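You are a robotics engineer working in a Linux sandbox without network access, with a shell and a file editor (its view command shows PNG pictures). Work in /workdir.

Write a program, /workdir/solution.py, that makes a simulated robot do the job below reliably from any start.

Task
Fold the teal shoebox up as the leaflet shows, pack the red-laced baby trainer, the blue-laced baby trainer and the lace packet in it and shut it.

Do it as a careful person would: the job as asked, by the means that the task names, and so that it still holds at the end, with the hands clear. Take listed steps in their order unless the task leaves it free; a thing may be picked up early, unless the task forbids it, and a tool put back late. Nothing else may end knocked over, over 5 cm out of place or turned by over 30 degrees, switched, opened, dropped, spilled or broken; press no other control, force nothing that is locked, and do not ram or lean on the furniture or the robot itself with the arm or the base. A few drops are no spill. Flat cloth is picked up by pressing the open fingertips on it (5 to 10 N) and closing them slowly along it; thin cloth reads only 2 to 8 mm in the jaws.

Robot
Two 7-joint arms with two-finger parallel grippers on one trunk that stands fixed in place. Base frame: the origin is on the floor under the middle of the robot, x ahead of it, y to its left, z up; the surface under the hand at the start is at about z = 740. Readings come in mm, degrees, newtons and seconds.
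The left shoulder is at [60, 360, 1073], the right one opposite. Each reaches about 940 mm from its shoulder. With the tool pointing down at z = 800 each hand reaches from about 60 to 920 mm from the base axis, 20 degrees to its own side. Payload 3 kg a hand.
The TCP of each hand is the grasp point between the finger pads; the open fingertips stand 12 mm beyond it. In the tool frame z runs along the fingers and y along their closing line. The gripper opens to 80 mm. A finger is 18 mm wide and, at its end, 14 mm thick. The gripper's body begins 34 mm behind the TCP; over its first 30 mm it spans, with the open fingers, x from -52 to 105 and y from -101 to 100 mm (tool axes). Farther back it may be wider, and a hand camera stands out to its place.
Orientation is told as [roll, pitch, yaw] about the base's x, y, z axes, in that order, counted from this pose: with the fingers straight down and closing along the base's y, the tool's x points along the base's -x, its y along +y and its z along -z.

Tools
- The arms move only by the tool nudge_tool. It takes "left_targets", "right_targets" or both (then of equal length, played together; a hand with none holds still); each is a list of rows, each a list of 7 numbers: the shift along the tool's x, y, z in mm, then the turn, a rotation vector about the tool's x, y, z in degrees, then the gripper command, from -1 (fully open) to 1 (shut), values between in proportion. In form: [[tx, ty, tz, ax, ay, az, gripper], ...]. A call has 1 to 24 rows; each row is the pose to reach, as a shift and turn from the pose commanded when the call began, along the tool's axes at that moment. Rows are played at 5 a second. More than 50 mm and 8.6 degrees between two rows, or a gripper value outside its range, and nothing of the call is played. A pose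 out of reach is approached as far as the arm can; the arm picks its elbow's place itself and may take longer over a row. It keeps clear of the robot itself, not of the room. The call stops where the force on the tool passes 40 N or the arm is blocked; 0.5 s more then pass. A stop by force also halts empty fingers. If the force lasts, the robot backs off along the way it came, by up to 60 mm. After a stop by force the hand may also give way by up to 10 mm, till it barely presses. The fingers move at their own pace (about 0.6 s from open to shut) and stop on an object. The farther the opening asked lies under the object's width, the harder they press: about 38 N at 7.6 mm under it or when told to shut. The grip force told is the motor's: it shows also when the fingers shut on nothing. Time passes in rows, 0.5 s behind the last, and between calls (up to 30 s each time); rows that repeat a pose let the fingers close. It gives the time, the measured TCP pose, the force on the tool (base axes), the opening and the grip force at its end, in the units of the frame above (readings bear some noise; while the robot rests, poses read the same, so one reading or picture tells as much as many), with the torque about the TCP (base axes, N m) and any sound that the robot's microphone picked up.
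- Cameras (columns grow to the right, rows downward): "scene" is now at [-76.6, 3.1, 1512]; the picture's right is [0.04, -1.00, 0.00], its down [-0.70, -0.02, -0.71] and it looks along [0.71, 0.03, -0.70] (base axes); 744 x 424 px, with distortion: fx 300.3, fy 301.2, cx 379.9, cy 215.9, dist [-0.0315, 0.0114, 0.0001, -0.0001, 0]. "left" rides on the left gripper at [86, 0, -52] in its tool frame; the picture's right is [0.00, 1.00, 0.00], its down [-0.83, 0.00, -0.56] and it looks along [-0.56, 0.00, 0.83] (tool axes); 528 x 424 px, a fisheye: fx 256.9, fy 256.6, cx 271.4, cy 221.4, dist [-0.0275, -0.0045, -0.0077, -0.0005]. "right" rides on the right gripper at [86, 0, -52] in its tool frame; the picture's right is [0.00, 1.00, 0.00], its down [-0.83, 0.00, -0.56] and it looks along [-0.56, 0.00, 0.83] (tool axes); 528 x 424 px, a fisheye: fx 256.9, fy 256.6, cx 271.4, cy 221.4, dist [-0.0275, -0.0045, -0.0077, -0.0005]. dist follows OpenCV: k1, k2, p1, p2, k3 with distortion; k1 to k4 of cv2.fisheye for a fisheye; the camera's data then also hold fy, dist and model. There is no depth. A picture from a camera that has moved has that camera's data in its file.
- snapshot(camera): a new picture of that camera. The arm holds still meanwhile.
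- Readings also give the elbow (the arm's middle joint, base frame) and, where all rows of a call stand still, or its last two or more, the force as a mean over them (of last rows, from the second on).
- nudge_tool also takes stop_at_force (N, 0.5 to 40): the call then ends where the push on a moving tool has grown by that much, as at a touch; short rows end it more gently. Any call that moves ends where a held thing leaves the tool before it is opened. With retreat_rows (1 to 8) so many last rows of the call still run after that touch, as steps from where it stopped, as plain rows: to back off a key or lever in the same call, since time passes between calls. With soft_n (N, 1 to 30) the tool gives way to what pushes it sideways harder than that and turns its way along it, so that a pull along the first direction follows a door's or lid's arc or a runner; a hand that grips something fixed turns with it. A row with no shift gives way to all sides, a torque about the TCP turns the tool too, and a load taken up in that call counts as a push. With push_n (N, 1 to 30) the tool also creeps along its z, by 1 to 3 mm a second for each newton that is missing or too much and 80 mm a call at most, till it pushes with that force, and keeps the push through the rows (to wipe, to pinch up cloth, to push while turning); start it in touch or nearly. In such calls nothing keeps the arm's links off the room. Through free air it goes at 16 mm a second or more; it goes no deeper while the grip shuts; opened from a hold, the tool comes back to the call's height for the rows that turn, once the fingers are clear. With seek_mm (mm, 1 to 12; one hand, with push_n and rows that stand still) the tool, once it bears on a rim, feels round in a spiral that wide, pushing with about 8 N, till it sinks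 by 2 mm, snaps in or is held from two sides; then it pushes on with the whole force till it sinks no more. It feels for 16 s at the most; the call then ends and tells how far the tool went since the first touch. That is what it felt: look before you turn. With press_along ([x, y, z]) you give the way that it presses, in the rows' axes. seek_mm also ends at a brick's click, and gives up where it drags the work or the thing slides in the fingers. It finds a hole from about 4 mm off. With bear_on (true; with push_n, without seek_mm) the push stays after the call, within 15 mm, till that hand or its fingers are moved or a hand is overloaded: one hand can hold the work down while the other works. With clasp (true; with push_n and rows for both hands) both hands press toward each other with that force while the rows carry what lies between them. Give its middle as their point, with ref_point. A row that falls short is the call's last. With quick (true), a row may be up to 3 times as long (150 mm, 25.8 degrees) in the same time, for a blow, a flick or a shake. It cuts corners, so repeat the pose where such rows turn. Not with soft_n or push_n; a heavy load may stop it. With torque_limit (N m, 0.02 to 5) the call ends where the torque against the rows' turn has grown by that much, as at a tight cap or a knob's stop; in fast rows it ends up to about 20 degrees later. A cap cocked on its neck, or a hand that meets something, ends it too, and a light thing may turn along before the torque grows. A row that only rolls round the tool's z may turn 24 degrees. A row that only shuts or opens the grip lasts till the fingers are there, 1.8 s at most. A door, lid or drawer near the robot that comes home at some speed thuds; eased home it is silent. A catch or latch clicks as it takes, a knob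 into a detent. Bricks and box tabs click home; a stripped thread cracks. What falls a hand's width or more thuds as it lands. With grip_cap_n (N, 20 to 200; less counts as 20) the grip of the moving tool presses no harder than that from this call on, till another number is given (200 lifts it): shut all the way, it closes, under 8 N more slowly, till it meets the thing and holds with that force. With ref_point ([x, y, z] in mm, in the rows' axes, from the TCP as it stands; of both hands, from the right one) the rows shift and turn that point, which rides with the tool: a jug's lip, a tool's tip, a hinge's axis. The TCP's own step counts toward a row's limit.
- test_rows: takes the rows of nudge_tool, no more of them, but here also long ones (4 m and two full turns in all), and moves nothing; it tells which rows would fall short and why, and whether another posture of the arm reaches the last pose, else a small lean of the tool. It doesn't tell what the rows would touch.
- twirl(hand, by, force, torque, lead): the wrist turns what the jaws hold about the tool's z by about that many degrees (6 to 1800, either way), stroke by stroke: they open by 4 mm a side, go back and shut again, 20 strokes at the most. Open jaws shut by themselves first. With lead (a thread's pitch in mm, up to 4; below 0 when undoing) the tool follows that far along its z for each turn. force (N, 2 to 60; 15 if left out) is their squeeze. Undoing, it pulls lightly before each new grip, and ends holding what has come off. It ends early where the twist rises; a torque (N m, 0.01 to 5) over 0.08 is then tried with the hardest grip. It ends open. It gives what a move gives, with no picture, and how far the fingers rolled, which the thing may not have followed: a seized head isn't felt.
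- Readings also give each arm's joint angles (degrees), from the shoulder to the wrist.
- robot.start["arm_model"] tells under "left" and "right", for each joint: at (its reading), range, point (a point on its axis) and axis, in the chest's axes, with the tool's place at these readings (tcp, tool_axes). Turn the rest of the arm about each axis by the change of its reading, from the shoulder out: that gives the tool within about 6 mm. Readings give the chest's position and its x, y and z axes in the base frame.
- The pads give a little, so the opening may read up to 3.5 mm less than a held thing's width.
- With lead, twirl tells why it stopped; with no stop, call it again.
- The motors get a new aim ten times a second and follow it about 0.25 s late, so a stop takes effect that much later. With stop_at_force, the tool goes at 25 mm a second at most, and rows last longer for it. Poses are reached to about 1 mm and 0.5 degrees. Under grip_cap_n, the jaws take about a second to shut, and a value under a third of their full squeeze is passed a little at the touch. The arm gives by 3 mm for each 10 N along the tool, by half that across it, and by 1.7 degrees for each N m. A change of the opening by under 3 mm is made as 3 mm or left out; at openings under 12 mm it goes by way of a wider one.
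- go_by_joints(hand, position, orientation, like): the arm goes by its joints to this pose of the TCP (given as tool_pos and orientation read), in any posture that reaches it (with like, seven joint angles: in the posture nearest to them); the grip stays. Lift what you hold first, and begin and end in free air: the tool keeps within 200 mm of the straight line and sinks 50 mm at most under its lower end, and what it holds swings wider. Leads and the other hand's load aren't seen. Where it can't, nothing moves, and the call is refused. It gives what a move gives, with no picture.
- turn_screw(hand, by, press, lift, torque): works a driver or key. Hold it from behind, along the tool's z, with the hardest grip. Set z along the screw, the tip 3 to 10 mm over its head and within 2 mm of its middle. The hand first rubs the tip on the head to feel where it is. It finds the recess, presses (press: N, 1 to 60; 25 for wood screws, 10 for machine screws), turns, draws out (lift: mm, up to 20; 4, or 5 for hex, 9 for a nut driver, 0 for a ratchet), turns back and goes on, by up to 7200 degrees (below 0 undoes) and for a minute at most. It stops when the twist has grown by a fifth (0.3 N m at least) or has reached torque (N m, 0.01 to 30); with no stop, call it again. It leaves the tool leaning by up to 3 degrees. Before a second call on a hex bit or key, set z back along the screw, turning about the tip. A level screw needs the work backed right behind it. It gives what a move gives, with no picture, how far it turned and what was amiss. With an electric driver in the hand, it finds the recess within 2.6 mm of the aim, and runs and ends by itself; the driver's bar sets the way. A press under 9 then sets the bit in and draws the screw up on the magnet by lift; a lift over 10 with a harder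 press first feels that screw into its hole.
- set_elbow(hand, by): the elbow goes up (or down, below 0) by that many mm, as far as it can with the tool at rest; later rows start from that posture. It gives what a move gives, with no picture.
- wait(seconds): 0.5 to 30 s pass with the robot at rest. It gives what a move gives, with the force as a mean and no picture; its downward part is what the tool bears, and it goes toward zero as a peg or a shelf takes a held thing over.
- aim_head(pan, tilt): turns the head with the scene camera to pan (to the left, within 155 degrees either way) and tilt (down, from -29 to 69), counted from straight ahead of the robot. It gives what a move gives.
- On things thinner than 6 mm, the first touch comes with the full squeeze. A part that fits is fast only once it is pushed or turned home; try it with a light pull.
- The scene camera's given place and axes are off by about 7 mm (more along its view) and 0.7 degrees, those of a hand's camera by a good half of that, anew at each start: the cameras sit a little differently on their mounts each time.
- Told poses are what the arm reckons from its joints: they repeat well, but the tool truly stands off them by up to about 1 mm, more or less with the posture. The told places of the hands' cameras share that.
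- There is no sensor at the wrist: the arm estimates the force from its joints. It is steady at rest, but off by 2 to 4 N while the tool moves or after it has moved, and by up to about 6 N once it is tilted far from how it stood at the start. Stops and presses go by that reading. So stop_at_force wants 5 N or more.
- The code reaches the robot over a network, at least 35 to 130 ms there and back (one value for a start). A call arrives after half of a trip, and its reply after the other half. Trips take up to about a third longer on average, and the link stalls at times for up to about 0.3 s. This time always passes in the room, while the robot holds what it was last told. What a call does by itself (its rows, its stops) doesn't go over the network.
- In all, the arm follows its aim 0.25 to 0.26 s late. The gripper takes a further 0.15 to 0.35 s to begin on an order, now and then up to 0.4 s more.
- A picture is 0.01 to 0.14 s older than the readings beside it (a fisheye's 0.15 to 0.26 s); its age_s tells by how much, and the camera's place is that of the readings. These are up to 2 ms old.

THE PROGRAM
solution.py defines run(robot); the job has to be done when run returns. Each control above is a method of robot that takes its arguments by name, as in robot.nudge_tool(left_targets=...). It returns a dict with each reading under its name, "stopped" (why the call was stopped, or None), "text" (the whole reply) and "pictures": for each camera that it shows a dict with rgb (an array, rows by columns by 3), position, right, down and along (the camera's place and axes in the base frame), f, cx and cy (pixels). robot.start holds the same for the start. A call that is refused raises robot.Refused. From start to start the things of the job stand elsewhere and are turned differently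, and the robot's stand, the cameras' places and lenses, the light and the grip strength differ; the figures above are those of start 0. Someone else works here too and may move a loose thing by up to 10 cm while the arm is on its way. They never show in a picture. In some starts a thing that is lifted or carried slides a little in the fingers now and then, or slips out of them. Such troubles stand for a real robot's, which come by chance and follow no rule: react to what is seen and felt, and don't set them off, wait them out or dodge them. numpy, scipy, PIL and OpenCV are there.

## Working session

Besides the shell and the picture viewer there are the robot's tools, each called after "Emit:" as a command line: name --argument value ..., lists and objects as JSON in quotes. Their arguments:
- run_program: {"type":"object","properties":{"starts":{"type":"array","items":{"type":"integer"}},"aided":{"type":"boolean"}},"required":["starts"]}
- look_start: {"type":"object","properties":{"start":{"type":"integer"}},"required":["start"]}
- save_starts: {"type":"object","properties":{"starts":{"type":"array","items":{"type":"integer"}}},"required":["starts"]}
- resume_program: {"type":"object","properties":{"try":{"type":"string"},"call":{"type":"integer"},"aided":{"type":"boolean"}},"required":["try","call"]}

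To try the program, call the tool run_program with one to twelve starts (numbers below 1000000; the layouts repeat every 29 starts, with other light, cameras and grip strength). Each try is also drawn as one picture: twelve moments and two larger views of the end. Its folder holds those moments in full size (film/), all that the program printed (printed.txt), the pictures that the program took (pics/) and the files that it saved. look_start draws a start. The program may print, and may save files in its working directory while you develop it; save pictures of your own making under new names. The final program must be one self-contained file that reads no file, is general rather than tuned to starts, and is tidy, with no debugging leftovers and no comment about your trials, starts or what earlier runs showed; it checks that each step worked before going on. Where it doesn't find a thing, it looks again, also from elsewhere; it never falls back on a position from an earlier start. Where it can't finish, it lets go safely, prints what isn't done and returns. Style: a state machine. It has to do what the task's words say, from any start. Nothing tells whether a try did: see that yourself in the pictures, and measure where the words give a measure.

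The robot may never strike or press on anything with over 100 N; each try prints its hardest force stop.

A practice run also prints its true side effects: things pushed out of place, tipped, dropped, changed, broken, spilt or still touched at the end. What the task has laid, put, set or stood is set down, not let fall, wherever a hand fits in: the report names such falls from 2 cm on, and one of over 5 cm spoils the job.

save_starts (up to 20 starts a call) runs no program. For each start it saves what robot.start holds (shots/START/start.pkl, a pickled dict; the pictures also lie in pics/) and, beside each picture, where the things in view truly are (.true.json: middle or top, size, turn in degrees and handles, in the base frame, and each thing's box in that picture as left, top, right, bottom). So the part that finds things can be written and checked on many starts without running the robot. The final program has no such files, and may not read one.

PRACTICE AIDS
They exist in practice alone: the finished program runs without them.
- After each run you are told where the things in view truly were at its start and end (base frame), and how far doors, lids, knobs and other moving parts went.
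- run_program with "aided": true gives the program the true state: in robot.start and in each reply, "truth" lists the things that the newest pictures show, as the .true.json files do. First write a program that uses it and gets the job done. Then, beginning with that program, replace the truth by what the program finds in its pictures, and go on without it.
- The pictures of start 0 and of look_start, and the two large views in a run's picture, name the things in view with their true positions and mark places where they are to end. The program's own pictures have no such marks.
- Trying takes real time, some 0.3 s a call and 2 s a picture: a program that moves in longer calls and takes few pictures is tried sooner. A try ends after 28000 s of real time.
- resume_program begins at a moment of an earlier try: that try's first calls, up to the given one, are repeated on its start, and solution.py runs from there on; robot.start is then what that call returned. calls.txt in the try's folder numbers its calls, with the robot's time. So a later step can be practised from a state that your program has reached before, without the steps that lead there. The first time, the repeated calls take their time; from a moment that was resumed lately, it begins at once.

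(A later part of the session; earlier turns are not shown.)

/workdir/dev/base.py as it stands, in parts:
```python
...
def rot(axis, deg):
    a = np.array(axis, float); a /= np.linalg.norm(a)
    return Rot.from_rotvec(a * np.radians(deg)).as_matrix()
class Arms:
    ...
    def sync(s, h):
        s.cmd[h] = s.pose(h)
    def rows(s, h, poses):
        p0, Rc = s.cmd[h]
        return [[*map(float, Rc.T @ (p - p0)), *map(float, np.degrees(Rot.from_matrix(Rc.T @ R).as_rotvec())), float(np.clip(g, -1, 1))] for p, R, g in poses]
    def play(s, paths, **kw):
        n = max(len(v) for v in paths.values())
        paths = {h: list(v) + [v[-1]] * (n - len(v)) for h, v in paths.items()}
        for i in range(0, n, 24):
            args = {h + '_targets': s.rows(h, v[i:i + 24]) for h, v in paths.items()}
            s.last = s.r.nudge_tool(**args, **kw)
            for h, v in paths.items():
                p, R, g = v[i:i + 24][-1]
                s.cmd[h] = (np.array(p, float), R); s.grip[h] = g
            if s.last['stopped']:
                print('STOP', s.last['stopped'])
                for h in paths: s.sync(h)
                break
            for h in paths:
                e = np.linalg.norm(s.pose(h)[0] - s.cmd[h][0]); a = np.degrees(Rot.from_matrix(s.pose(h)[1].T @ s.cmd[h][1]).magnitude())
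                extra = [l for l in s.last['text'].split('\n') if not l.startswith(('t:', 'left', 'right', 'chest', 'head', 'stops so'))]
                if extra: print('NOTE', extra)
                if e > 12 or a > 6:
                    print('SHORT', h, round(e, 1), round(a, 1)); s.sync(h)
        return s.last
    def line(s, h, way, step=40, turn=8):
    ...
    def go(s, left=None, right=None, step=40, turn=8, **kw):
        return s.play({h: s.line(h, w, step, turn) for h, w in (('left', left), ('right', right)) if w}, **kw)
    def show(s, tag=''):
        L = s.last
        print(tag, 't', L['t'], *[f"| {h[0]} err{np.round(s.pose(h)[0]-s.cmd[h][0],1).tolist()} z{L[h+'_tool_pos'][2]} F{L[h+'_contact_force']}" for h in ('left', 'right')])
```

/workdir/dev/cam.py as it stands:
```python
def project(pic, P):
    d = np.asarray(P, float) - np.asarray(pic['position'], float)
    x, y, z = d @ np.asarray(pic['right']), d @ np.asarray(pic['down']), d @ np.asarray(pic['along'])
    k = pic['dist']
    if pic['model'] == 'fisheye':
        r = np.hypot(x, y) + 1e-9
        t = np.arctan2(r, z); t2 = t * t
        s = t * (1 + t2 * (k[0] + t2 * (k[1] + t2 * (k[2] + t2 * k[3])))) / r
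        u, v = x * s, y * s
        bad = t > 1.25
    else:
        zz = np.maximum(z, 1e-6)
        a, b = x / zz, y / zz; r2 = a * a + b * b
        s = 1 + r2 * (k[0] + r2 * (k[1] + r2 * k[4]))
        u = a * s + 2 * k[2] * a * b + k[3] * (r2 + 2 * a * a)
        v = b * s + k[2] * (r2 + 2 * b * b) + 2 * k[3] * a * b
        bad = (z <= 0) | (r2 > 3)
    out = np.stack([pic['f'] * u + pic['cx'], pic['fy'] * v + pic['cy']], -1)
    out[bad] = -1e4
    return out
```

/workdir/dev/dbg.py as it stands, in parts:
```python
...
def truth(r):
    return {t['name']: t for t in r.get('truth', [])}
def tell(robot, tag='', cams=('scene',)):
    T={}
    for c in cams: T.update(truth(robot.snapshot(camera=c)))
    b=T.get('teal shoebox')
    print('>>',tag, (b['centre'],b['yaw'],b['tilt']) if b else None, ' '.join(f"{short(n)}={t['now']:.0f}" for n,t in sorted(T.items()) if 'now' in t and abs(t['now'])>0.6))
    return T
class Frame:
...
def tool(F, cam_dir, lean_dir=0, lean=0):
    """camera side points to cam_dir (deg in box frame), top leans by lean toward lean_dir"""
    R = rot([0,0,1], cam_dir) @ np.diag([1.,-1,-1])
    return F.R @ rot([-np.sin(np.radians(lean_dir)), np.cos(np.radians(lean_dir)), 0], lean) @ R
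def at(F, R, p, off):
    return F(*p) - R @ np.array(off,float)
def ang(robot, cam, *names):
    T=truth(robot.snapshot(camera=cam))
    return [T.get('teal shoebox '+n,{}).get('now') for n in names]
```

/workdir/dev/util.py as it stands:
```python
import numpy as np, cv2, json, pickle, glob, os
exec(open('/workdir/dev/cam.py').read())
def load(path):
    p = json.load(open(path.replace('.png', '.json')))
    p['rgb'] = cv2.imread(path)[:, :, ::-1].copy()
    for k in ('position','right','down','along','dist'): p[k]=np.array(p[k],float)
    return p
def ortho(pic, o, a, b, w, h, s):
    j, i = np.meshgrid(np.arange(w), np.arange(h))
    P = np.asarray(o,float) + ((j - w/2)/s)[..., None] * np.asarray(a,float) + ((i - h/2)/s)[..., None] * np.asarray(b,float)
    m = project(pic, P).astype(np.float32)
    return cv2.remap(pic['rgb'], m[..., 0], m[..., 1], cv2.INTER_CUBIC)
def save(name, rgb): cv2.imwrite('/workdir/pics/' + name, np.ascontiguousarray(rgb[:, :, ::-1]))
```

View /workdir/pics/z.png

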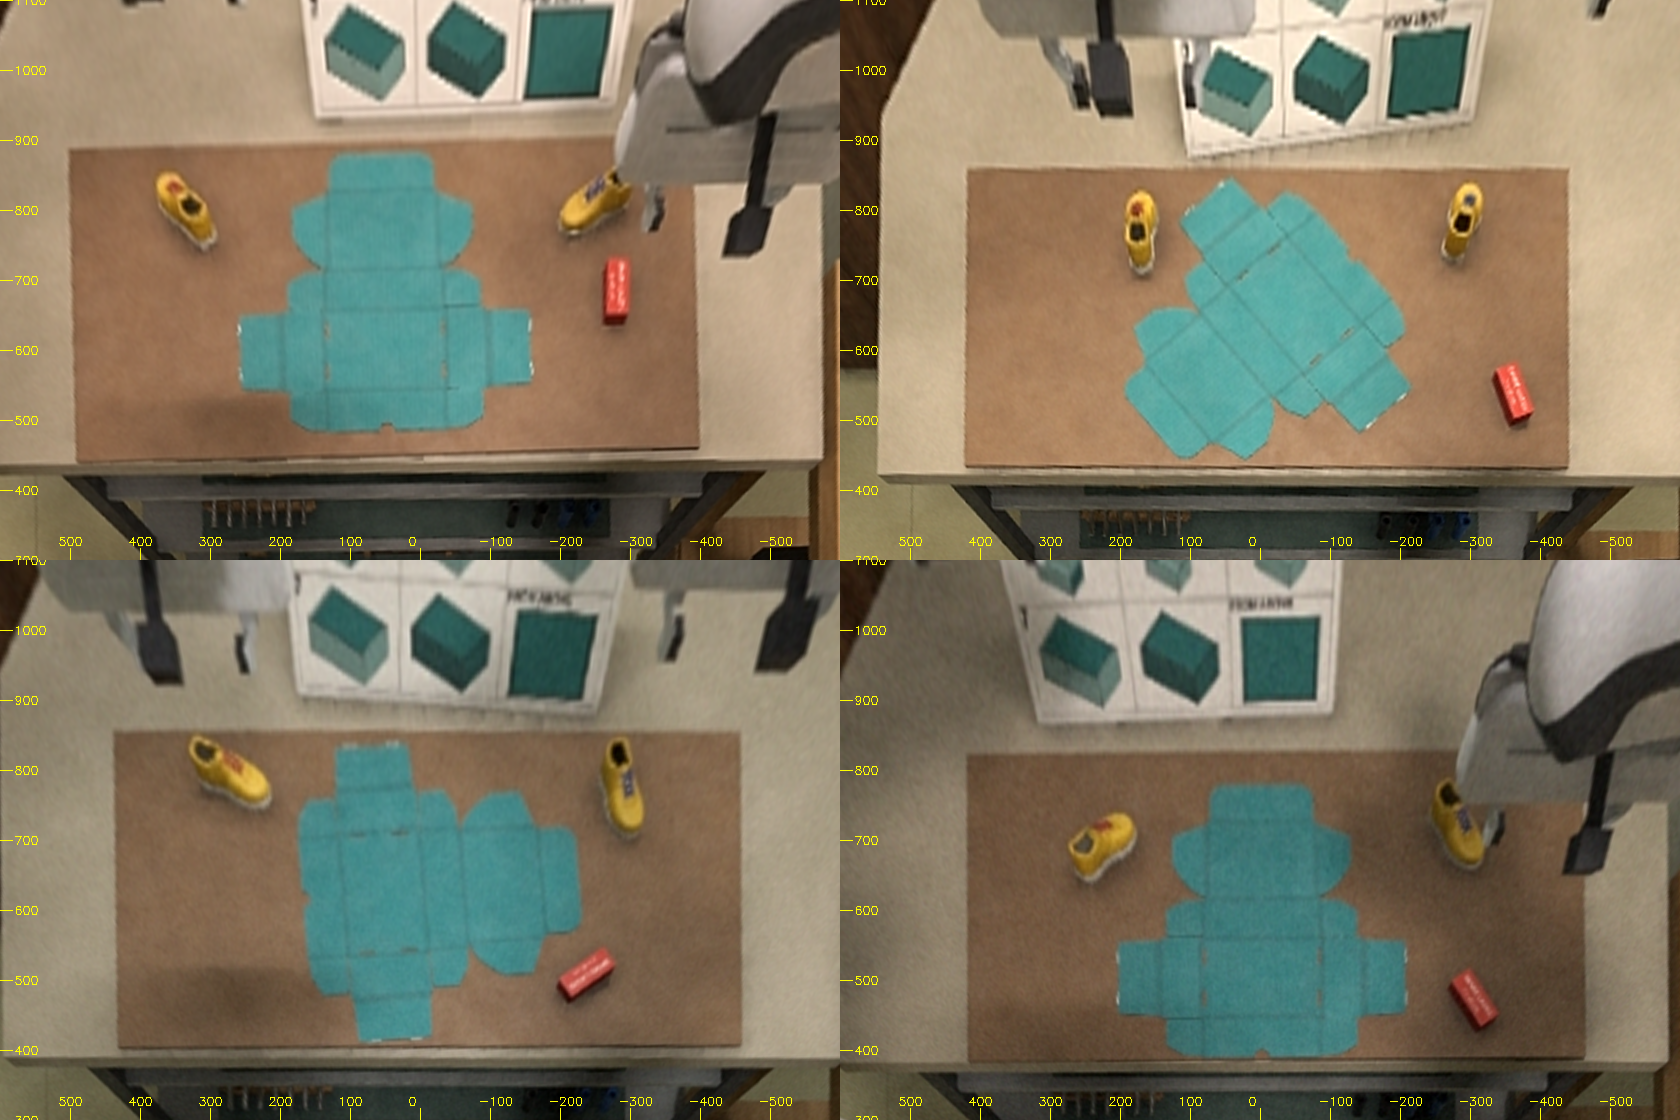

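```bash
cd /workdir; python3 - <<'EOF'
s=open('/workdir/dev/base.py').read()
s=s.replace("print('SHORT', h, round(e, 1), round(a, 1)); s.sync(h)","s.sync(h); print('SHORT', h, round(e, 1), round(a, 1), s.r.test_rows(**{h + '_targets': s.rows(h, paths[h][i:i + 24][-1:])})['text'][:300], s.last['left_joint angles'], s.last['right_joint angles']); short = True")
s=s.replace("            for h in paths:\n                e =","            short = False\n            for h in paths:\n                e =")
s=s.replace("short = True\n","short = True\n            if short: break\n")
open('/workdir/dev/base.py','w').write(s)
EOF
cat > dev/e1.py <<'EOF'
def run(robot):
    A = Arms(robot)
    def frame():
        b=truth(robot.snapshot(camera='scene'))['teal shoebox']; return Frame(b['centre'],b['yaw'])
    b=truth(robot.start)['teal shoebox']; F=Frame(b['centre'],b['yaw'])
    RL=tool(F,180,180,20); offL=(9,0,12)
    A.go(left=[(at(F,RL,(-70,5,100),offL),RL,-1),(at(F,RL,(-70,5,8),offL),)])
    A.go(left=[(at(F,RL,(-70,5,-3),offL),),(at(F,RL,(-70,-55,-3),offL),)],step=5); A.show('slid')
    tell(robot,'slid',('scene',))
    F=frame()
    RR=tool(F,-90,-90,35); offR=(-9,0,12); U=70
    def R(v,w): return (at(F,RR,(U,v,w),offR),RR,1)
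    A.go(right=[R(-135,100),R(-135,-15),R(-103,-15)],step=20); A.show('under')
    def arc(a0,a1,r=45): return [R(-56-r*np.cos(np.radians(a)),r*np.sin(np.radians(a))) for a in np.linspace(a0,a1,int(abs(a1-a0)/5)+2)]
    for a in (20,45,70):
        A.go(right=arc(0,a),step=8); A.show(f"to {a}: {ang(robot,'right','front wall')}")
        A.go(right=arc(a,0),step=8); print('back',ang(robot,'right','front wall'))
    A.go(right=arc(0,60),step=8)
    RR=tool(F,-90,-90,10)
    for v in (-57,-45,-35):
        A.go(right=[R(-80,35),R(v,35)],step=8); A.show(f"to {v}: {ang(robot,'right','front wall')}")
        A.go(right=[R(-125,35)],step=8); print('back',ang(robot,'right','front wall'))
        robot.wait(seconds=10); print('later',ang(robot,'right','front wall'))
        A.go(right=[R(-125,5),R(-100,10)],step=8)
    A.go(right=[R(-125,5)],step=8); tell(robot,'end',('right','scene'))
EOF
cat dev/base.py dev/dbg.py dev/e1.py > solution.py
```

```text
(no output)
```

Emit:
run_program --starts '[0]' --aided true

```text
start 0: the program ran to its end; ended at 88 s after 42 calls; force stops 6, the hardest at 72 N; side effects: baby box is still touched; picture: runs/010_start0/film.png
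truly, at the start (base frame, mm): teal shoebox middle [587.0, 45.0, 747.0], turned -89.0 degrees; red-laced baby trainer middle [775.0, 321.0, 766.0], turned -49.0 degrees; teal shoebox inside top [591.0, 45.0, 748.0], turned -89.0 degrees; blue-laced baby trainer middle [774.0, -246.0, 766.0], turned 23.0 degrees; lace packet middle [658.0, -275.0, 755.0], turned 89.0 degrees; teal shoebox right inner wall middle [590.0, -130.0, 747.0], turned to -0.0 degrees (shut 90.0, open 0.0); teal shoebox left back ear middle [669.0, 155.0, 747.0], turned to 0.0 degrees (shut 90.0, open 0.0); teal shoebox left wall top middle [585.0, 191.0, 747.0], turned to -0.0 degrees (shut 90.0, open 0.0); teal shoebox left inner wall middle [585.0, 221.0, 747.0], turned to -0.0 degrees (shut 90.0, open 0.0); teal shoebox left outer wall middle [586.0, 160.0, 747.0], turned to 0.0 degrees (shut 90.0, open 0.0); teal shoebox right wall top middle [590.0, -100.0, 747.0], turned to -0.0 degrees (shut 90.0, open 0.0); teal shoebox right front ear middle [506.0, -64.0, 747.0], turned to -0.0 degrees (shut 90.0, open 0.0); teal shoebox left lid wing middle [755.0, 147.0, 747.0], turned to 0.0 degrees (shut 90.0, open 0.0); teal shoebox right outer wall middle [589.0, -69.0, 747.0], turned to 0.0 degrees (shut 90.0, open 0.0); teal shoebox left front ear middle [503.0, 152.0, 747.0], turned to -0.0 degrees (shut 90.0, open 0.0); teal shoebox back wall middle [672.0, 47.0, 747.0], turned to -0.0 degrees (shut 90.0, open 0.0)
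truly, at the end (base frame, mm): teal shoebox middle [552.0, 48.0, 747.0], turned -84.0 degrees; red-laced baby trainer middle [774.0, 321.0, 766.0], turned -49.0 degrees; teal shoebox inside top [556.0, 49.0, 748.0], turned -84.0 degrees; blue-laced baby trainer middle [774.0, -246.0, 766.0], turned 23.0 degrees; lace packet middle [658.0, -276.0, 755.0], turned 89.0 degrees; teal shoebox left outer wall middle [540.0, 162.0, 747.0], turned to 0.6 degrees (shut 90.0, open 0.0); teal shoebox left wall top middle [536.0, 193.0, 748.0], turned to 0.0 degrees (shut 90.0, open 0.0); teal shoebox right front ear middle [482.0, -68.0, 747.0], turned to 0.0 degrees (shut 90.0, open 0.0); teal shoebox left front ear middle [458.0, 146.0, 747.0], turned to 1.0 degrees (shut 90.0, open 0.0); teal shoebox front wall middle [469.0, 39.0, 747.0], turned to 0.0 degrees (shut 90.0, open 0.0); teal shoebox left back ear middle [623.0, 165.0, 747.0], turned to 1.1 degrees (shut 90.0, open 0.0); teal shoebox left inner wall middle [533.0, 223.0, 748.0], turned to 0.0 degrees (shut 90.0, open 0.0); teal shoebox back wall middle [636.0, 58.0, 747.0], turned to -0.0 degrees (shut 90.0, open 0.0); packing kit board middle [662.0, 47.0, 743.0], turned -89.0 degrees; teal shoebox right outer wall middle [565.0, -65.0, 747.0], turned to 0.0 degrees (shut 90.0, open 0.0); teal shoebox right wall top middle [569.0, -96.0, 747.0], turned to -0.0 degrees (shut 90.0, open 0.0)
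truly, parts that move: teal shoebox right inner wall turns from 90 (shut) to 0 (open) degrees: -0 at the start, -0 to -0 on the way, -0 at the end; teal shoebox left back ear turns from 90 (shut) to 0 (open) degrees: 0 at the start, 0 to 1.1 on the way, 1.1 at the end; teal shoebox left wall top turns from 90 (shut) to 0 (open) degrees: -0 at the start, -0 to -0 on the way, 0 at the end; teal shoebox left inner wall turns from 90 (shut) to 0 (open) degrees: -0 at the start, -0 to -0 on the way, 0 at the end; teal shoebox left outer wall turns from 90 (shut) to 0 (open) degrees: 0 at the start, 0 to 0.7 on the way, 0.6 at the end; teal shoebox right wall top turns from 90 (shut) to 0 (open) degrees: -0 at the start, -0 to -0 on the way, -0 at the end; teal shoebox right front ear turns from 90 (shut) to 0 (open) degrees: -0 at the start, -0 to -0 on the way, 0 at the end; teal shoebox left lid wing turns from 90 (shut) to 0 (open) degrees: 0 at the start, 0 to 0 on the way, 0 at the end
slid t 7.3 | l err[3.1, 0.9, 4.9] z762.3 F[6.3, 0.9, 10.5] | r err[-0.2, 0.0, 0.0] z989.1 F[-0.4, 0.1, 0.5]
>> slid ([546.0, 45.0, 747.0], -87.0, 0) 
STOP stopped in row 23 (right hand): the force on the tool passed its limit at 72 N (the readings are from after the stop); the commanded pose is now the measured one
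under t 14.8 | l err[2.3, 0.9, 5.1] z762.5 F[2.3, 0.0, -2.8] | r err[0.0, 0.0, 0.0] z735.8 F[-0.5, -0.8, 0.2]
STOP stopped in row 4 (right hand): the force on the tool passed its limit at 48 N (the readings are from after the stop); the commanded pose is now the measured one
to 20: [0.0] t 16.0 | l err[2.3, 1.0, 5.2] z762.6 F[2.1, -0.9, -1.7] | r err[0.0, 0.0, 0.0] z736.1 F[-1.8, -0.4, -2.2]
STOP stopped in row 4 (right hand): the force on the tool passed its limit at 47 N (the readings are from after the stop); the commanded pose is now the measured one
back [0.0]
STOP stopped in row 4 (right hand): the force on the tool passed its limit at 49 N (the readings are from after the stop); the commanded pose is now the measured one
to 45: [0.0] t 18.9 | l err[2.4, 1.0, 5.1] z762.5 F[1.9, -0.3, -0.6] | r err[0.0, 0.0, 0.0] z741.6 F[-2.2, -0.2, -1.8]
STOP stopped in row 4 (right hand): the force on the tool passed its limit at 50 N (the readings are from after the stop); the commanded pose is now the measured one
back [0.3]
STOP stopped in row 3 (right hand): the force on the tool passed its limit at 49 N (the readings are from after the stop); the commanded pose is now the measured one
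to 70: [0.1] t 21.5 | l err[2.3, 0.9, 5.1] z762.5 F[-1.5, 0.1, 2.6] | r err[0.0, 0.0, 0.0] z748.5 F[-0.4, 1.3, 1.6]
back [0.0]
to -57: [0.0] t 33.0 | l err[2.4, 0.9, 5.1] z762.5 F[1.5, -1.8, -0.4] | r err[-6.9, 0.1, -1.0] z790.3 F[-1.0, -1.6, -1.6]
back [0.0]
later [0.0]
to -45: [0.0] t 51.3 | l err[2.2, 0.9, 5.1] z762.5 F[0.9, -1.2, -0.2] | r err[-6.8, -0.7, -1.1] z790.2 F[0.6, -1.2, -1.2]
back [0.0]
later [0.0]
to -35: [0.0] t 70.0 | l err[2.1, 1.0, 5.1] z762.5 F[-0.5, -1.8, 0.0] | r err[-7.6, -0.5, -1.4] z789.9 F[0.9, -0.8, -0.6]
back [0.0]
later [0.0]
>> end ([552.0, 48.0, 747.0], -84.0, 0) LBe=1 LFe=1
```

```bash
cd /workdir; python3 - <<'EOF'
s=open('/workdir/dev/base.py').read()
s=s.replace("for h in paths: s.sync(h)\n                break","s.sync('left'); s.sync('right')\n                raise RuntimeError('stop')")
s=s.replace("raise RuntimeError('stop')","if 'stop_at_force' not in kw: raise RuntimeError('stop')\n                break")
open('/workdir/dev/base.py','w').write(s)
EOF
cat > dev/e1.py <<'EOF'
def run(robot):
    A = Arms(robot)
    def frame():
        b=truth(robot.snapshot(camera='scene'))['teal shoebox']; print(b['centre'],b['yaw']); return Frame(b['centre'],b['yaw'])
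    b=truth(robot.start)['teal shoebox']; F=Frame(b['centre'],b['yaw'])
    RL=tool(F,-90); offL=(0,0,12)
    A.go(left=[(at(F,RL,(0,50,100),offL),RL,-1),(at(F,RL,(0,50,8),offL),)])
    A.go(left=[(at(F,RL,(0,50,-0.5),offL),),(at(F,RL,(0,-25,-0.5),offL),)],step=6); A.show('slid')
    A.go(left=[(at(F,RL,(0,-25,60),offL),)])
    F=frame()
    RL=tool(F,180,180,20); offL=(9,0,12)
    A.go(left=[(at(F,RL,(-70,5,60),offL),RL,-1),(at(F,RL,(-70,5,8),offL),)])
    A.go(left=[(at(F,RL,(-70,5,-3),offL),)],step=5); A.show('held')
    assert F(0,-113,0)[0]<442-25
    RR=tool(F,-90,-90,35); offR=(-9,0,12); U=70
    def R(v,w): return (at(F,RR,(U,v,w),offR),RR,1)
    A.go(right=[R(-135,100)]); A.go(right=[R(-135,-12),R(-101,-12)],step=10); A.show('under')
    def arc(a0,a1,r=45): return [R(-56-r*np.cos(np.radians(a)),r*np.sin(np.radians(a))) for a in np.linspace(a0,a1,int(abs(a1-a0)/5)+2)]
    for a in (20,45,70):
        A.go(right=arc(0,a),step=8); A.show(f"to {a}: {ang(robot,'right','front wall')}")
        A.go(right=arc(a,0),step=8); print('back',ang(robot,'right','front wall'))
    A.go(right=arc(0,60),step=8)
    RR=tool(F,-90,-90,10)
    for v in (-57,-45,-35):
        A.go(right=[R(-80,35),R(v,35)],step=8); A.show(f"to {v}: {ang(robot,'right','front wall')}")
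        A.go(right=[R(-125,35)],step=8); print('back',ang(robot,'right','front wall'))
        robot.wait(seconds=10); print('later',ang(robot,'right','front wall'))
        A.go(right=[R(-125,5),R(-100,10)],step=8)
    A.go(right=[R(-125,5)],step=8); tell(robot,'end',('right','scene'))
EOF
cat dev/base.py dev/dbg.py dev/e1.py > solution.py
```

```text
(no output)
```

Emit:
run_program --starts '[0]' --aided true

```text
start 0: the program crashed; ended at 12 s after 6 calls; force stops 0; side effects: baby box is still touched; baby box back is still touched; picture: runs/011_start0/film.png
truly, at the start (base frame, mm): teal shoebox middle [587.0, 45.0, 747.0], turned -89.0 degrees; red-laced baby trainer middle [775.0, 321.0, 766.0], turned -49.0 degrees; teal shoebox inside top [591.0, 45.0, 748.0], turned -89.0 degrees; blue-laced baby trainer middle [774.0, -246.0, 766.0], turned 23.0 degrees; lace packet middle [658.0, -275.0, 755.0], turned 89.0 degrees; teal shoebox right inner wall middle [590.0, -130.0, 747.0], turned to -0.0 degrees (shut 90.0, open 0.0); teal shoebox left back ear middle [669.0, 155.0, 747.0], turned to 0.0 degrees (shut 90.0, open 0.0); teal shoebox left wall top middle [585.0, 191.0, 747.0], turned to -0.0 degrees (shut 90.0, open 0.0); teal shoebox left inner wall middle [585.0, 221.0, 747.0], turned to -0.0 degrees (shut 90.0, open 0.0); teal shoebox left outer wall middle [586.0, 160.0, 747.0], turned to 0.0 degrees (shut 90.0, open 0.0); teal shoebox right wall top middle [590.0, -100.0, 747.0], turned to -0.0 degrees (shut 90.0, open 0.0); teal shoebox right front ear middle [506.0, -64.0, 747.0], turned to -0.0 degrees (shut 90.0, open 0.0); teal shoebox left lid wing middle [755.0, 147.0, 747.0], turned to 0.0 degrees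 (shut 90.0, open 0.0); teal shoebox right outer wall middle [589.0, -69.0, 747.0], turned to 0.0 degrees (shut 90.0, open 0.0); teal shoebox left front ear middle [503.0, 152.0, 747.0], turned to -0.0 degrees (shut 90.0, open 0.0); teal shoebox back wall middle [672.0, 47.0, 747.0], turned to -0.0 degrees (shut 90.0, open 0.0)
truly, at the end (base frame, mm): teal shoebox middle [536.0, 43.0, 747.0], turned -88.0 degrees; red-laced baby trainer middle [775.0, 321.0, 766.0], turned -49.0 degrees; teal shoebox inside top [540.0, 43.0, 748.0], turned -88.0 degrees; blue-laced baby trainer middle [774.0, -246.0, 766.0], turned 23.0 degrees; lace packet middle [658.0, -275.0, 755.0], turned 89.0 degrees; teal shoebox left outer wall middle [531.0, 157.0, 747.0], turned to 0.0 degrees (shut 90.0, open 0.0); teal shoebox left wall top middle [530.0, 188.0, 747.0], turned to -0.0 degrees (shut 90.0, open 0.0); teal shoebox left back ear middle [614.0, 154.0, 747.0], turned to 0.0 degrees (shut 90.0, open 0.0); teal shoebox left front ear middle [448.0, 147.0, 747.0], turned to 0.0 degrees (shut 90.0, open 0.0); teal shoebox back wall middle [620.0, 46.0, 747.0], turned to -0.0 degrees (shut 90.0, open 0.0); teal shoebox left inner wall middle [528.0, 218.0, 747.0], turned to -0.0 degrees (shut 90.0, open 0.0); teal shoebox front wall middle [452.0, 39.0, 747.0], turned to 0.0 degrees (shut 90.0, open 0.0); packing kit board middle [662.0, 47.0, 743.0], turned -89.0 degrees; teal shoebox left lid wing middle [701.0, 149.0, 747.0], turned to 0.0 degrees (shut 90.0, open 0.0); teal shoebox lid middle [704.0, 50.0, 747.0], turned to 0.0 degrees (shut 90.0, open 0.0); teal shoebox right outer wall middle [541.0, -72.0, 747.0], turned to 0.0 degrees (shut 90.0, open 0.0)
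truly, parts that move: teal shoebox right inner wall turns from 90 (shut) to 0 (open) degrees: -0 at the start, -0 to -0 on the way, -0 at the end; teal shoebox left back ear turns from 90 (shut) to 0 (open) degrees: 0 at the start, 0 to 0 on the way, 0 at the end; teal shoebox left wall top turns from 90 (shut) to 0 (open) degrees: -0 at the start, -0 to -0 on the way, -0 at the end; teal shoebox left inner wall turns from 90 (shut) to 0 (open) degrees: -0 at the start, -0 to -0 on the way, -0 at the end; teal shoebox left outer wall turns from 90 (shut) to 0 (open) degrees: 0 at the start, 0 to 0 on the way, 0 at the end; teal shoebox right wall top turns from 90 (shut) to 0 (open) degrees: -0 at the start, -0 to -0 on the way, 0 at the end; teal shoebox right front ear turns from 90 (shut) to 0 (open) degrees: -0 at the start, -0 to -0 on the way, -0 at the end; teal shoebox left lid wing turns from 90 (shut) to 0 (open) degrees: 0 at the start, 0 to 0 on the way, 0 at the end
slid t 6.2 | l err[1.6, 0.3, 2.6] z760.1 F[5.8, -2.1, 5.8] | r err[-0.1, 0.0, 0.0] z989.1 F[0.2, -0.1, 0.7]
[536.0, 43.0, 747.0] -88.0
held t 11.8 | l err[0.1, 0.0, 4.9] z762.3 F[-3.3, 2.3, 12.5] | r err[-0.3, 0.0, 0.2] z989.3 F[0.9, 0.4, -0.5]
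Traceback (most recent call last):
  File "solution.py", line 103, in run
    assert F(0,-113,0)[0]<442-25
           ^^^^^^^^^^^^^^^^^^^^^
AssertionError
```

```bash
cd /workdir; python3 - <<'EOF'
s=open('/workdir/dev/e1.py').read()
a=s.index("    A.go(left=[(at(F,RL,(0,50,100)"); b=s.index("    RL=tool(F,180,180,20)")
s=s[:a]+"""    for k,w in enumerate((-3,0.5,-1.5,-1.5)):
        d=F(0,-113,0)[0]-(442-35)
        if d<4: break
        A.go(left=[(at(F,RL,(0,50,60),offL),RL,-1),(at(F,RL,(0,50,8),offL),)])
        A.go(left=[(at(F,RL,(0,50,w),offL),),(at(F,RL,(0,50-d,w),offL),)],step=6); A.show(f'slid {d}')
        A.go(left=[(at(F,RL,(0,50-d,60),offL),)])
        F=frame()
"""+s[b:]
open('/workdir/dev/e1.py','w').write(s)
EOF
cat dev/base.py dev/dbg.py dev/e1.py > solution.py
```

```text
(no output)
```

Emit:
run_program --starts '[0]' --aided true

```text
start 0: the program ran to its end; ended at 108 s after 57 calls; force stops 0; side effects: baby box is still touched; picture: runs/012_start0/film.png
truly, at the start (base frame, mm): teal shoebox middle [587.0, 45.0, 747.0], turned -89.0 degrees; red-laced baby trainer middle [775.0, 321.0, 766.0], turned -49.0 degrees; teal shoebox inside top [591.0, 45.0, 748.0], turned -89.0 degrees; blue-laced baby trainer middle [774.0, -246.0, 766.0], turned 23.0 degrees; lace packet middle [658.0, -275.0, 755.0], turned 89.0 degrees; teal shoebox right inner wall middle [590.0, -130.0, 747.0], turned to -0.0 degrees (shut 90.0, open 0.0); teal shoebox left back ear middle [669.0, 155.0, 747.0], turned to 0.0 degrees (shut 90.0, open 0.0); teal shoebox left wall top middle [585.0, 191.0, 747.0], turned to -0.0 degrees (shut 90.0, open 0.0); teal shoebox left inner wall middle [585.0, 221.0, 747.0], turned to -0.0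 degrees (shut 90.0, open 0.0); teal shoebox left outer wall middle [586.0, 160.0, 747.0], turned to 0.0 degrees (shut 90.0, open 0.0); teal shoebox right wall top middle [590.0, -100.0, 747.0], turned to -0.0 degrees (shut 90.0, open 0.0); teal shoebox right front ear middle [506.0, -64.0, 747.0], turned to -0.0 degrees (shut 90.0, open 0.0); teal shoebox left lid wing middle [755.0, 147.0, 747.0], turned to 0.0 degrees (shut 90.0, open 0.0); teal shoebox right outer wall middle [589.0, -69.0, 747.0], turned to 0.0 degrees (shut 90.0, open 0.0); teal shoebox left front ear middle [503.0, 152.0, 747.0], turned to -0.0 degrees (shut 90.0, open 0.0); teal shoebox back wall middle [672.0, 47.0, 747.0], turned to -0.0 degrees (shut 90.0, open 0.0)
truly, at the end (base frame, mm): teal shoebox middle [539.0, 50.0, 747.0], turned -79.0 degrees; red-laced baby trainer middle [774.0, 321.0, 766.0], turned -49.0 degrees; teal shoebox inside top [543.0, 51.0, 748.0], turned -79.0 degrees; blue-laced baby trainer middle [774.0, -246.0, 766.0], turned 23.0 degrees; lace packet middle [658.0, -276.0, 755.0], turned 89.0 degrees; teal shoebox left outer wall middle [517.0, 162.0, 747.0], turned to 0.4 degrees (shut 90.0, open 0.0); teal shoebox left wall top middle [511.0, 193.0, 747.0], turned to -0.0 degrees (shut 90.0, open 0.0); teal shoebox left front ear middle [440.0, 141.0, 759.0], turned to -1.1 degrees (shut 90.0, open 0.0); teal shoebox front wall middle [460.0, 35.0, 760.0], turned to 27.3 degrees (shut 90.0, open 0.0); teal shoebox left back ear middle [600.0, 172.0, 748.0], turned to 1.2 degrees (shut 90.0, open 0.0); teal shoebox right front ear middle [481.0, -71.0, 759.0], turned to 0.0 degrees (shut 90.0, open 0.0); teal shoebox back wall middle [622.0, 66.0, 747.0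], turned to -0.0 degrees (shut 90.0, open 0.0); teal shoebox left inner wall middle [505.0, 222.0, 748.0], turned to -0.0 degrees (shut 90.0, open 0.0); packing kit board middle [662.0, 46.0, 743.0], turned -89.0 degrees; teal shoebox left lid wing middle [687.0, 179.0, 747.0], turned to 1.3 degrees (shut 90.0, open 0.0); teal shoebox right outer wall middle [561.0, -62.0, 747.0], turned to -0.0 degrees (shut 90.0, open 0.0)
truly, parts that move: teal shoebox right inner wall turns from 90 (shut) to 0 (open) degrees: -0 at the start, -0 to -0 on the way, -0 at the end; teal shoebox left back ear turns from 90 (shut) to 0 (open) degrees: 0 at the start, 0 to 2.1 on the way, 1.2 at the end; teal shoebox left wall top turns from 90 (shut) to 0 (open) degrees: -0 at the start, -0 to -0 on the way, -0 at the end; teal shoebox left inner wall turns from 90 (shut) to 0 (open) degrees: -0 at the start, -0 to -0 on the way, -0 at the end; teal shoebox left outer wall turns from 90 (shut) to 0 (open) degrees: 0 at the start, 0 to 2.2 on the way, 0.4 at the end; teal shoebox right wall top turns from 90 (shut) to 0 (open) degrees: -0 at the start, -0 to -0 on the way, 0 at the end; teal shoebox right front ear turns from 90 (shut) to 0 (open) degrees: -0 at the start, -0 to -0 on the way, 0 at the end; teal shoebox left lid wing turns from 90 (shut) to 0 (open) degrees: 0 at the start, 0 to 1.3 on the way, 1.3 at the end
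slid 67.01721044732778 t 5.7 | l err[2.9, -0.1, 5.0] z760.0 F[5.8, -0.8, 7.6] | r err[0.0, 0.0, 0.0] z989.1 F[0.2, -0.3, 0.7]
[541.0, 43.0, 747.0] -89.0
slid 21.017210447327784 t 9.8 | l err[0.9, -0.0, 1.7] z760.2 F[3.2, -0.2, 2.3] | r err[-0.1, 0.0, 0.0] z989.1 F[1.0, -0.3, 0.2]
[531.0, 43.0, 747.0] -89.0
slid 11.017210447327784 t 13.4 | l err[2.6, 0.0, 3.7] z760.2 F[4.3, -0.8, 5.9] | r err[-0.1, 0.0, 0.0] z989.1 F[0.2, -0.8, 0.3]
[525.0, 43.0, 747.0] -89.0
slid 5.017210447327784 t 16.8 | l err[2.3, -0.1, 4.0] z760.5 F[3.6, -0.3, 5.3] | r err[-0.1, 0.0, 0.0] z989.1 F[0.1, -0.9, 0.7]
[522.0, 43.0, 747.0] -89.0
held t 22.5 | l err[-0.1, 0.2, 4.8] z762.2 F[-3.8, 0.5, 15.9] | r err[-0.3, 0.0, 0.1] z989.2 F[1.0, -0.5, -0.5]
under t 30.0 | l err[0.8, 0.3, 4.9] z762.3 F[0.4, 0.2, 13.7] | r err[0.3, -0.2, -0.1] z738.6 F[-2.9, -1.1, -3.4]
to 20: [23.3] t 32.0 | l err[0.9, 0.3, 5.3] z762.7 F[0.7, 0.0, 14.6] | r err[0.3, 0.1, 0.7] z766.8 F[0.6, 0.1, -4.4]
back [13.3]
to 45: [43.9] t 36.7 | l err[1.1, 0.2, 5.1] z762.5 F[0.7, -0.3, 14.2] | r err[0.1, 0.5, 0.8] z783.3 F[-1.1, 0.1, -4.0]
back [19.4]
to 70: [54.0] t 44.2 | l err[2.9, 0.6, 5.2] z762.6 F[4.7, 0.7, 12.9] | r err[-1.3, -0.7, -0.1] z792.9 F[-5.6, -3.0, -2.7]
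back [25.5]
to -57: [55.1] t 53.6 | l err[2.1, 1.3, 5.1] z762.5 F[3.4, 0.3, 10.6] | r err[-1.0, -1.7, -0.9] z790.4 F[-2.6, -2.3, -1.3]
back [27.3]
later [27.3]
to -45: [27.3] t 71.6 | l err[1.8, 1.0, 5.0] z762.4 F[2.7, -0.8, 11.3] | r err[0.5, 0.6, 0.0] z791.3 F[0.6, 0.4, -0.3]
back [27.3]
later [27.3]
to -35: [27.3] t 90.1 | l err[1.6, 0.8, 5.0] z762.4 F[2.5, -0.7, 11.1] | r err[-0.6, -0.0, -0.1] z791.2 F[0.3, -1.6, -0.7]
back [27.3]
later [27.3]
>> end ([539.0, 50.0, 747.0], -79.0, 0) Fw=27 LBe=1 LFe=-1 Llidwing=1
```

```bash
cd /workdir; cat > dev/e1.py <<'EOF'
def run(robot):
    A = Arms(robot); rng=np.random.default_rng(1); F=Frame([0,0],-90); out=[]
    import io, contextlib
    for k in range(60):
        cl,cr=rng.uniform(100,380),rng.uniform(-200,80)
        ll,lr=rng.uniform(0,40),rng.uniform(0,40)
        RL=tool(F,cl,rng.uniform(100,260),ll); RR=tool(F,cr,rng.uniform(-80,80),lr)
        c=np.array([rng.uniform(480,600),rng.uniform(-40,40),rng.uniform(880,900)])
        d=rot([0,0,1],rng.uniform(-70,70))@np.array([0,1.,0]); dz=np.array([0,0,rng.uniform(-40,40)])
        buf=io.StringIO()
        with contextlib.redirect_stdout(buf):
            try:
                A.go(left=[(c+[0,200,30],tool(F,270),1)],right=[(c+[0,-200,30],tool(F,270),1)])
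                A.go(left=[(c+[0,160,30],RL,1)],right=[(c+[0,-160,30],RR,1)])
                A.go(left=[(c+d*20,RL,1)],right=[(c-d*260+dz,RR,1)])
                path=A.line('right',[(c-d*20+dz,)],step=10)
                t=robot.test_rows(right_targets=A.rows('right',path[:24]))['text']
                p0=A.cmd['right'][0]
                A.play({'right':path[:24]},stop_at_force=12)
                L={a:b for a,b in A.last.items() if a not in('pictures','truth')}
                out.append(dict(L=L,test=t,log=buf.getvalue(),p0=p0,goal=path[:24][-1][0],RR=RR,RL=RL))
                A.go(right=[(A.cmd['right'][0]-d*80,)])
            except Exception as e: out.append(dict(err=str(e),log=buf.getvalue()))
        pickle.dump(out,open('clear.pkl','wb'))
EOF
cat dev/base.py dev/dbg.py dev/e1.py > solution.py
```

```text
(no output)
```

Emit:
run_program --starts '[0]'

```text
start 0: the program ran to its end; ended at 937 s after 468 calls; force stops 0; side effects: none; picture: runs/013_start0/film.png
truly, at the start (base frame, mm): teal shoebox middle [587.0, 45.0, 747.0], turned -89.0 degrees; red-laced baby trainer middle [775.0, 321.0, 766.0], turned -49.0 degrees; teal shoebox inside top [591.0, 45.0, 748.0], turned -89.0 degrees; blue-laced baby trainer middle [774.0, -246.0, 766.0], turned 23.0 degrees; lace packet middle [658.0, -275.0, 755.0], turned 89.0 degrees; teal shoebox right inner wall middle [590.0, -130.0, 747.0], turned to -0.0 degrees (shut 90.0, open 0.0); teal shoebox left back ear middle [669.0, 155.0, 747.0], turned to 0.0 degrees (shut 90.0, open 0.0); teal shoebox left wall top middle [585.0, 191.0, 747.0], turned to -0.0 degrees (shut 90.0, open 0.0); teal shoebox left inner wall middle [585.0, 221.0, 747.0], turned to -0.0 degrees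 (shut 90.0, open 0.0); teal shoebox left outer wall middle [586.0, 160.0, 747.0], turned to 0.0 degrees (shut 90.0, open 0.0); teal shoebox right wall top middle [590.0, -100.0, 747.0], turned to -0.0 degrees (shut 90.0, open 0.0); teal shoebox right front ear middle [506.0, -64.0, 747.0], turned to -0.0 degrees (shut 90.0, open 0.0); teal shoebox left lid wing middle [755.0, 147.0, 747.0], turned to 0.0 degrees (shut 90.0, open 0.0); teal shoebox right outer wall middle [589.0, -69.0, 747.0], turned to 0.0 degrees (shut 90.0, open 0.0); teal shoebox left front ear middle [503.0, 152.0, 747.0], turned to -0.0 degrees (shut 90.0, open 0.0); teal shoebox back wall middle [672.0, 47.0, 747.0], turned to -0.0 degrees (shut 90.0, open 0.0)
truly, at the end (base frame, mm): teal shoebox middle [587.0, 45.0, 747.0], turned -89.0 degrees; red-laced baby trainer middle [775.0, 321.0, 766.0], turned -49.0 degrees; teal shoebox inside top [591.0, 45.0, 748.0], turned -89.0 degrees; blue-laced baby trainer middle [774.0, -246.0, 766.0], turned 23.0 degrees; lace packet middle [658.0, -275.0, 755.0], turned 89.0 degrees; teal shoebox right outer wall middle [589.0, -69.0, 747.0], turned to 0.0 degrees (shut 90.0, open 0.0); teal shoebox right wall top middle [590.0, -100.0, 747.0], turned to -0.0 degrees (shut 90.0, open 0.0); teal shoebox right front ear middle [506.0, -64.0, 747.0], turned to -0.0 degrees (shut 90.0, open 0.0); teal shoebox right back ear middle [672.0, -61.0, 747.0], turned to 0.0 degrees (shut 90.0, open 0.0); teal shoebox right inner wall middle [590.0, -130.0, 747.0], turned to -0.0 degrees (shut 90.0, open 0.0); teal shoebox front wall middle [503.0, 44.0, 747.0], turned to 0.0 degrees (shut 90.0, open 0.0); packing kit board middle [662.0, 47.0, 743.0], turned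 -89.0 degrees; teal shoebox back wall middle [672.0, 47.0, 747.0], turned to -0.0 degrees (shut 90.0, open 0.0); teal shoebox left outer wall middle [586.0, 160.0, 747.0], turned to 0.0 degrees (shut 90.0, open 0.0); teal shoebox left front ear middle [503.0, 152.0, 747.0], turned to -0.0 degrees (shut 90.0, open 0.0); teal shoebox left wall top middle [585.0, 191.0, 747.0], turned to -0.0 degrees (shut 90.0, open 0.0)
truly, parts that move: teal shoebox right inner wall turns from 90 (shut) to 0 (open) degrees: -0 at the start, -0 to -0 on the way, -0 at the end; teal shoebox left back ear turns from 90 (shut) to 0 (open) degrees: 0 at the start, 0 to 0 on the way, 0 at the end; teal shoebox left wall top turns from 90 (shut) to 0 (open) degrees: -0 at the start, -0 to -0 on the way, -0 at the end; teal shoebox left inner wall turns from 90 (shut) to 0 (open) degrees: -0 at the start, -0 to -0 on the way, -0 at the end; teal shoebox left outer wall turns from 90 (shut) to 0 (open) degrees: 0 at the start, 0 to 0 on the way, 0 at the end; teal shoebox right wall top turns from 90 (shut) to 0 (open) degrees: -0 at the start, -0 to -0 on the way, -0 at the end; teal shoebox right front ear turns from 90 (shut) to 0 (open) degrees: -0 at the start, -0 to -0 on the way, -0 at the end; teal shoebox left lid wing turns from 90 (shut) to 0 (open) degrees: 0 at the start, 0 to 0 on the way, 0 at the end
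```

```bash
cd /workdir
python3 - <<'EOF'
import pickle,numpy as np
D=pickle.load(open('/workdir/runs/013_start0/clear.pkl','rb'))
for k,d in enumerate(D[:22]):
    if 'err' in d: print(k,'ERR',d['err'],d['log'][:100]); continue
    L=d['L']; print(k, round(np.linalg.norm(np.array(L['left_tool_pos'])-L['right_tool_pos'])), (L['stopped'] or '')[:70],'|',d['test'][:150].replace('\n',' '))
EOF
```

```text
0 89 stopped in row 21 (right hand): the force on the tool changed by as mu | right hand would fall short: row 23, 24 (row 23: the arm would meet the other arm; short by 9.0 mm and 0.0 degrees; no clear posture reaches the last 
1 91 stopped in row 21 (right hand): the force on the tool changed by as mu | right hand would fall short: row 22, 23, 24 (row 22: the arm would meet the other arm; short by 5.0 mm and 0.0 degrees; no clear posture reaches the l
2 111 stopped in row 20 (right hand): the force on the tool changed by as mu | every row is in reach
3 93  | right hand would fall short: row 20, 21, 22, 23, 24 (row 20: the arm would meet the other arm; short by 10.0 mm and 0.0 degrees; no clear posture reac
4 135 stopped in row 17 (right hand): the force on the tool changed by as mu | right hand would fall short: row 18, 19, 20, 21, 22, 23, 24 (row 18: the arm would meet the other arm; short by 10.0 mm and 0.0 degrees; no clear post
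5 82 stopped in row 22 (right hand): the force on the tool changed by as mu | every row is in reach
6 52  | every row is in reach
7 70 stopped in row 24 (right hand): the force on the tool changed by as mu | every row is in reach
8 105 stopped in row 20 (right hand): the force on the tool changed by as mu | right hand would fall short: row 20, 21, 22, 23, 24 (row 20: the arm would meet the other arm; short by 9.0 mm and 0.0 degrees; no clear posture reach
9 137 stopped in row 15 (right hand): the force on the tool changed by as mu | every row is in reach
10 173  | right hand would fall short: row 12, 13, 14, 15, 16, 17, 18, 19, 20, 21, 22, 23, 24 (row 12: the arm would meet the other arm; short by 7.0 mm and 0.0
11 103  | right hand would fall short: row 19, 20, 21, 22, 23, 24 (row 19: the arm would meet the other arm; short by 11.0 mm and 0.0 degrees; no clear posture 
12 52  | every row is in reach
13 117  | right hand would fall short: row 17, 18, 19, 20, 21, 22, 23, 24 (row 17: the arm would meet the other arm; short by 4.0 mm and 0.0 degrees; no clear p
14 134 stopped in row 17 (right hand): the force on the tool changed by as mu | right hand would fall short: row 22, 23, 24 (row 22: the arm would meet the other arm; short by 10.0 mm and 0.0 degrees; no clear posture reaches the 
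15 147 stopped in row 16 (right hand): the force on the tool changed by as mu | right hand would fall short: row 20, 21, 22, 23, 24 (row 20: the arm would meet the other arm; short by 12.0 mm and 0.0 degrees; no clear posture reac
16 126  | right hand would fall short: row 18, 19, 20, 21, 22, 23, 24 (row 18: the arm would meet the other arm; short by 12.0 mm and 0.0 degrees; another postu
17 44  | every row is in reach
18 116 stopped in row 19 (right hand): the force on the tool changed by as mu | right hand would fall short: row 24 (row 24: the arm would meet the other arm; short by 10.0 mm and 0.0 degrees; no clear posture reaches the last pos
19 75  | right hand would fall short: row 22, 23, 24 (row 22: the arm would meet the other arm; short by 10.0 mm and 0.0 degrees; another posture of the arm re
20 144  | right hand would fall short: row 16, 17, 18, 19, 20, 21, 22, 23, 24 (row 16: the arm would meet the other arm; short by 12.0 mm and 0.0 degrees; no cl
21 137 stopped in row 17 (right hand): the force on the tool changed by as mu | every row is in reach
```

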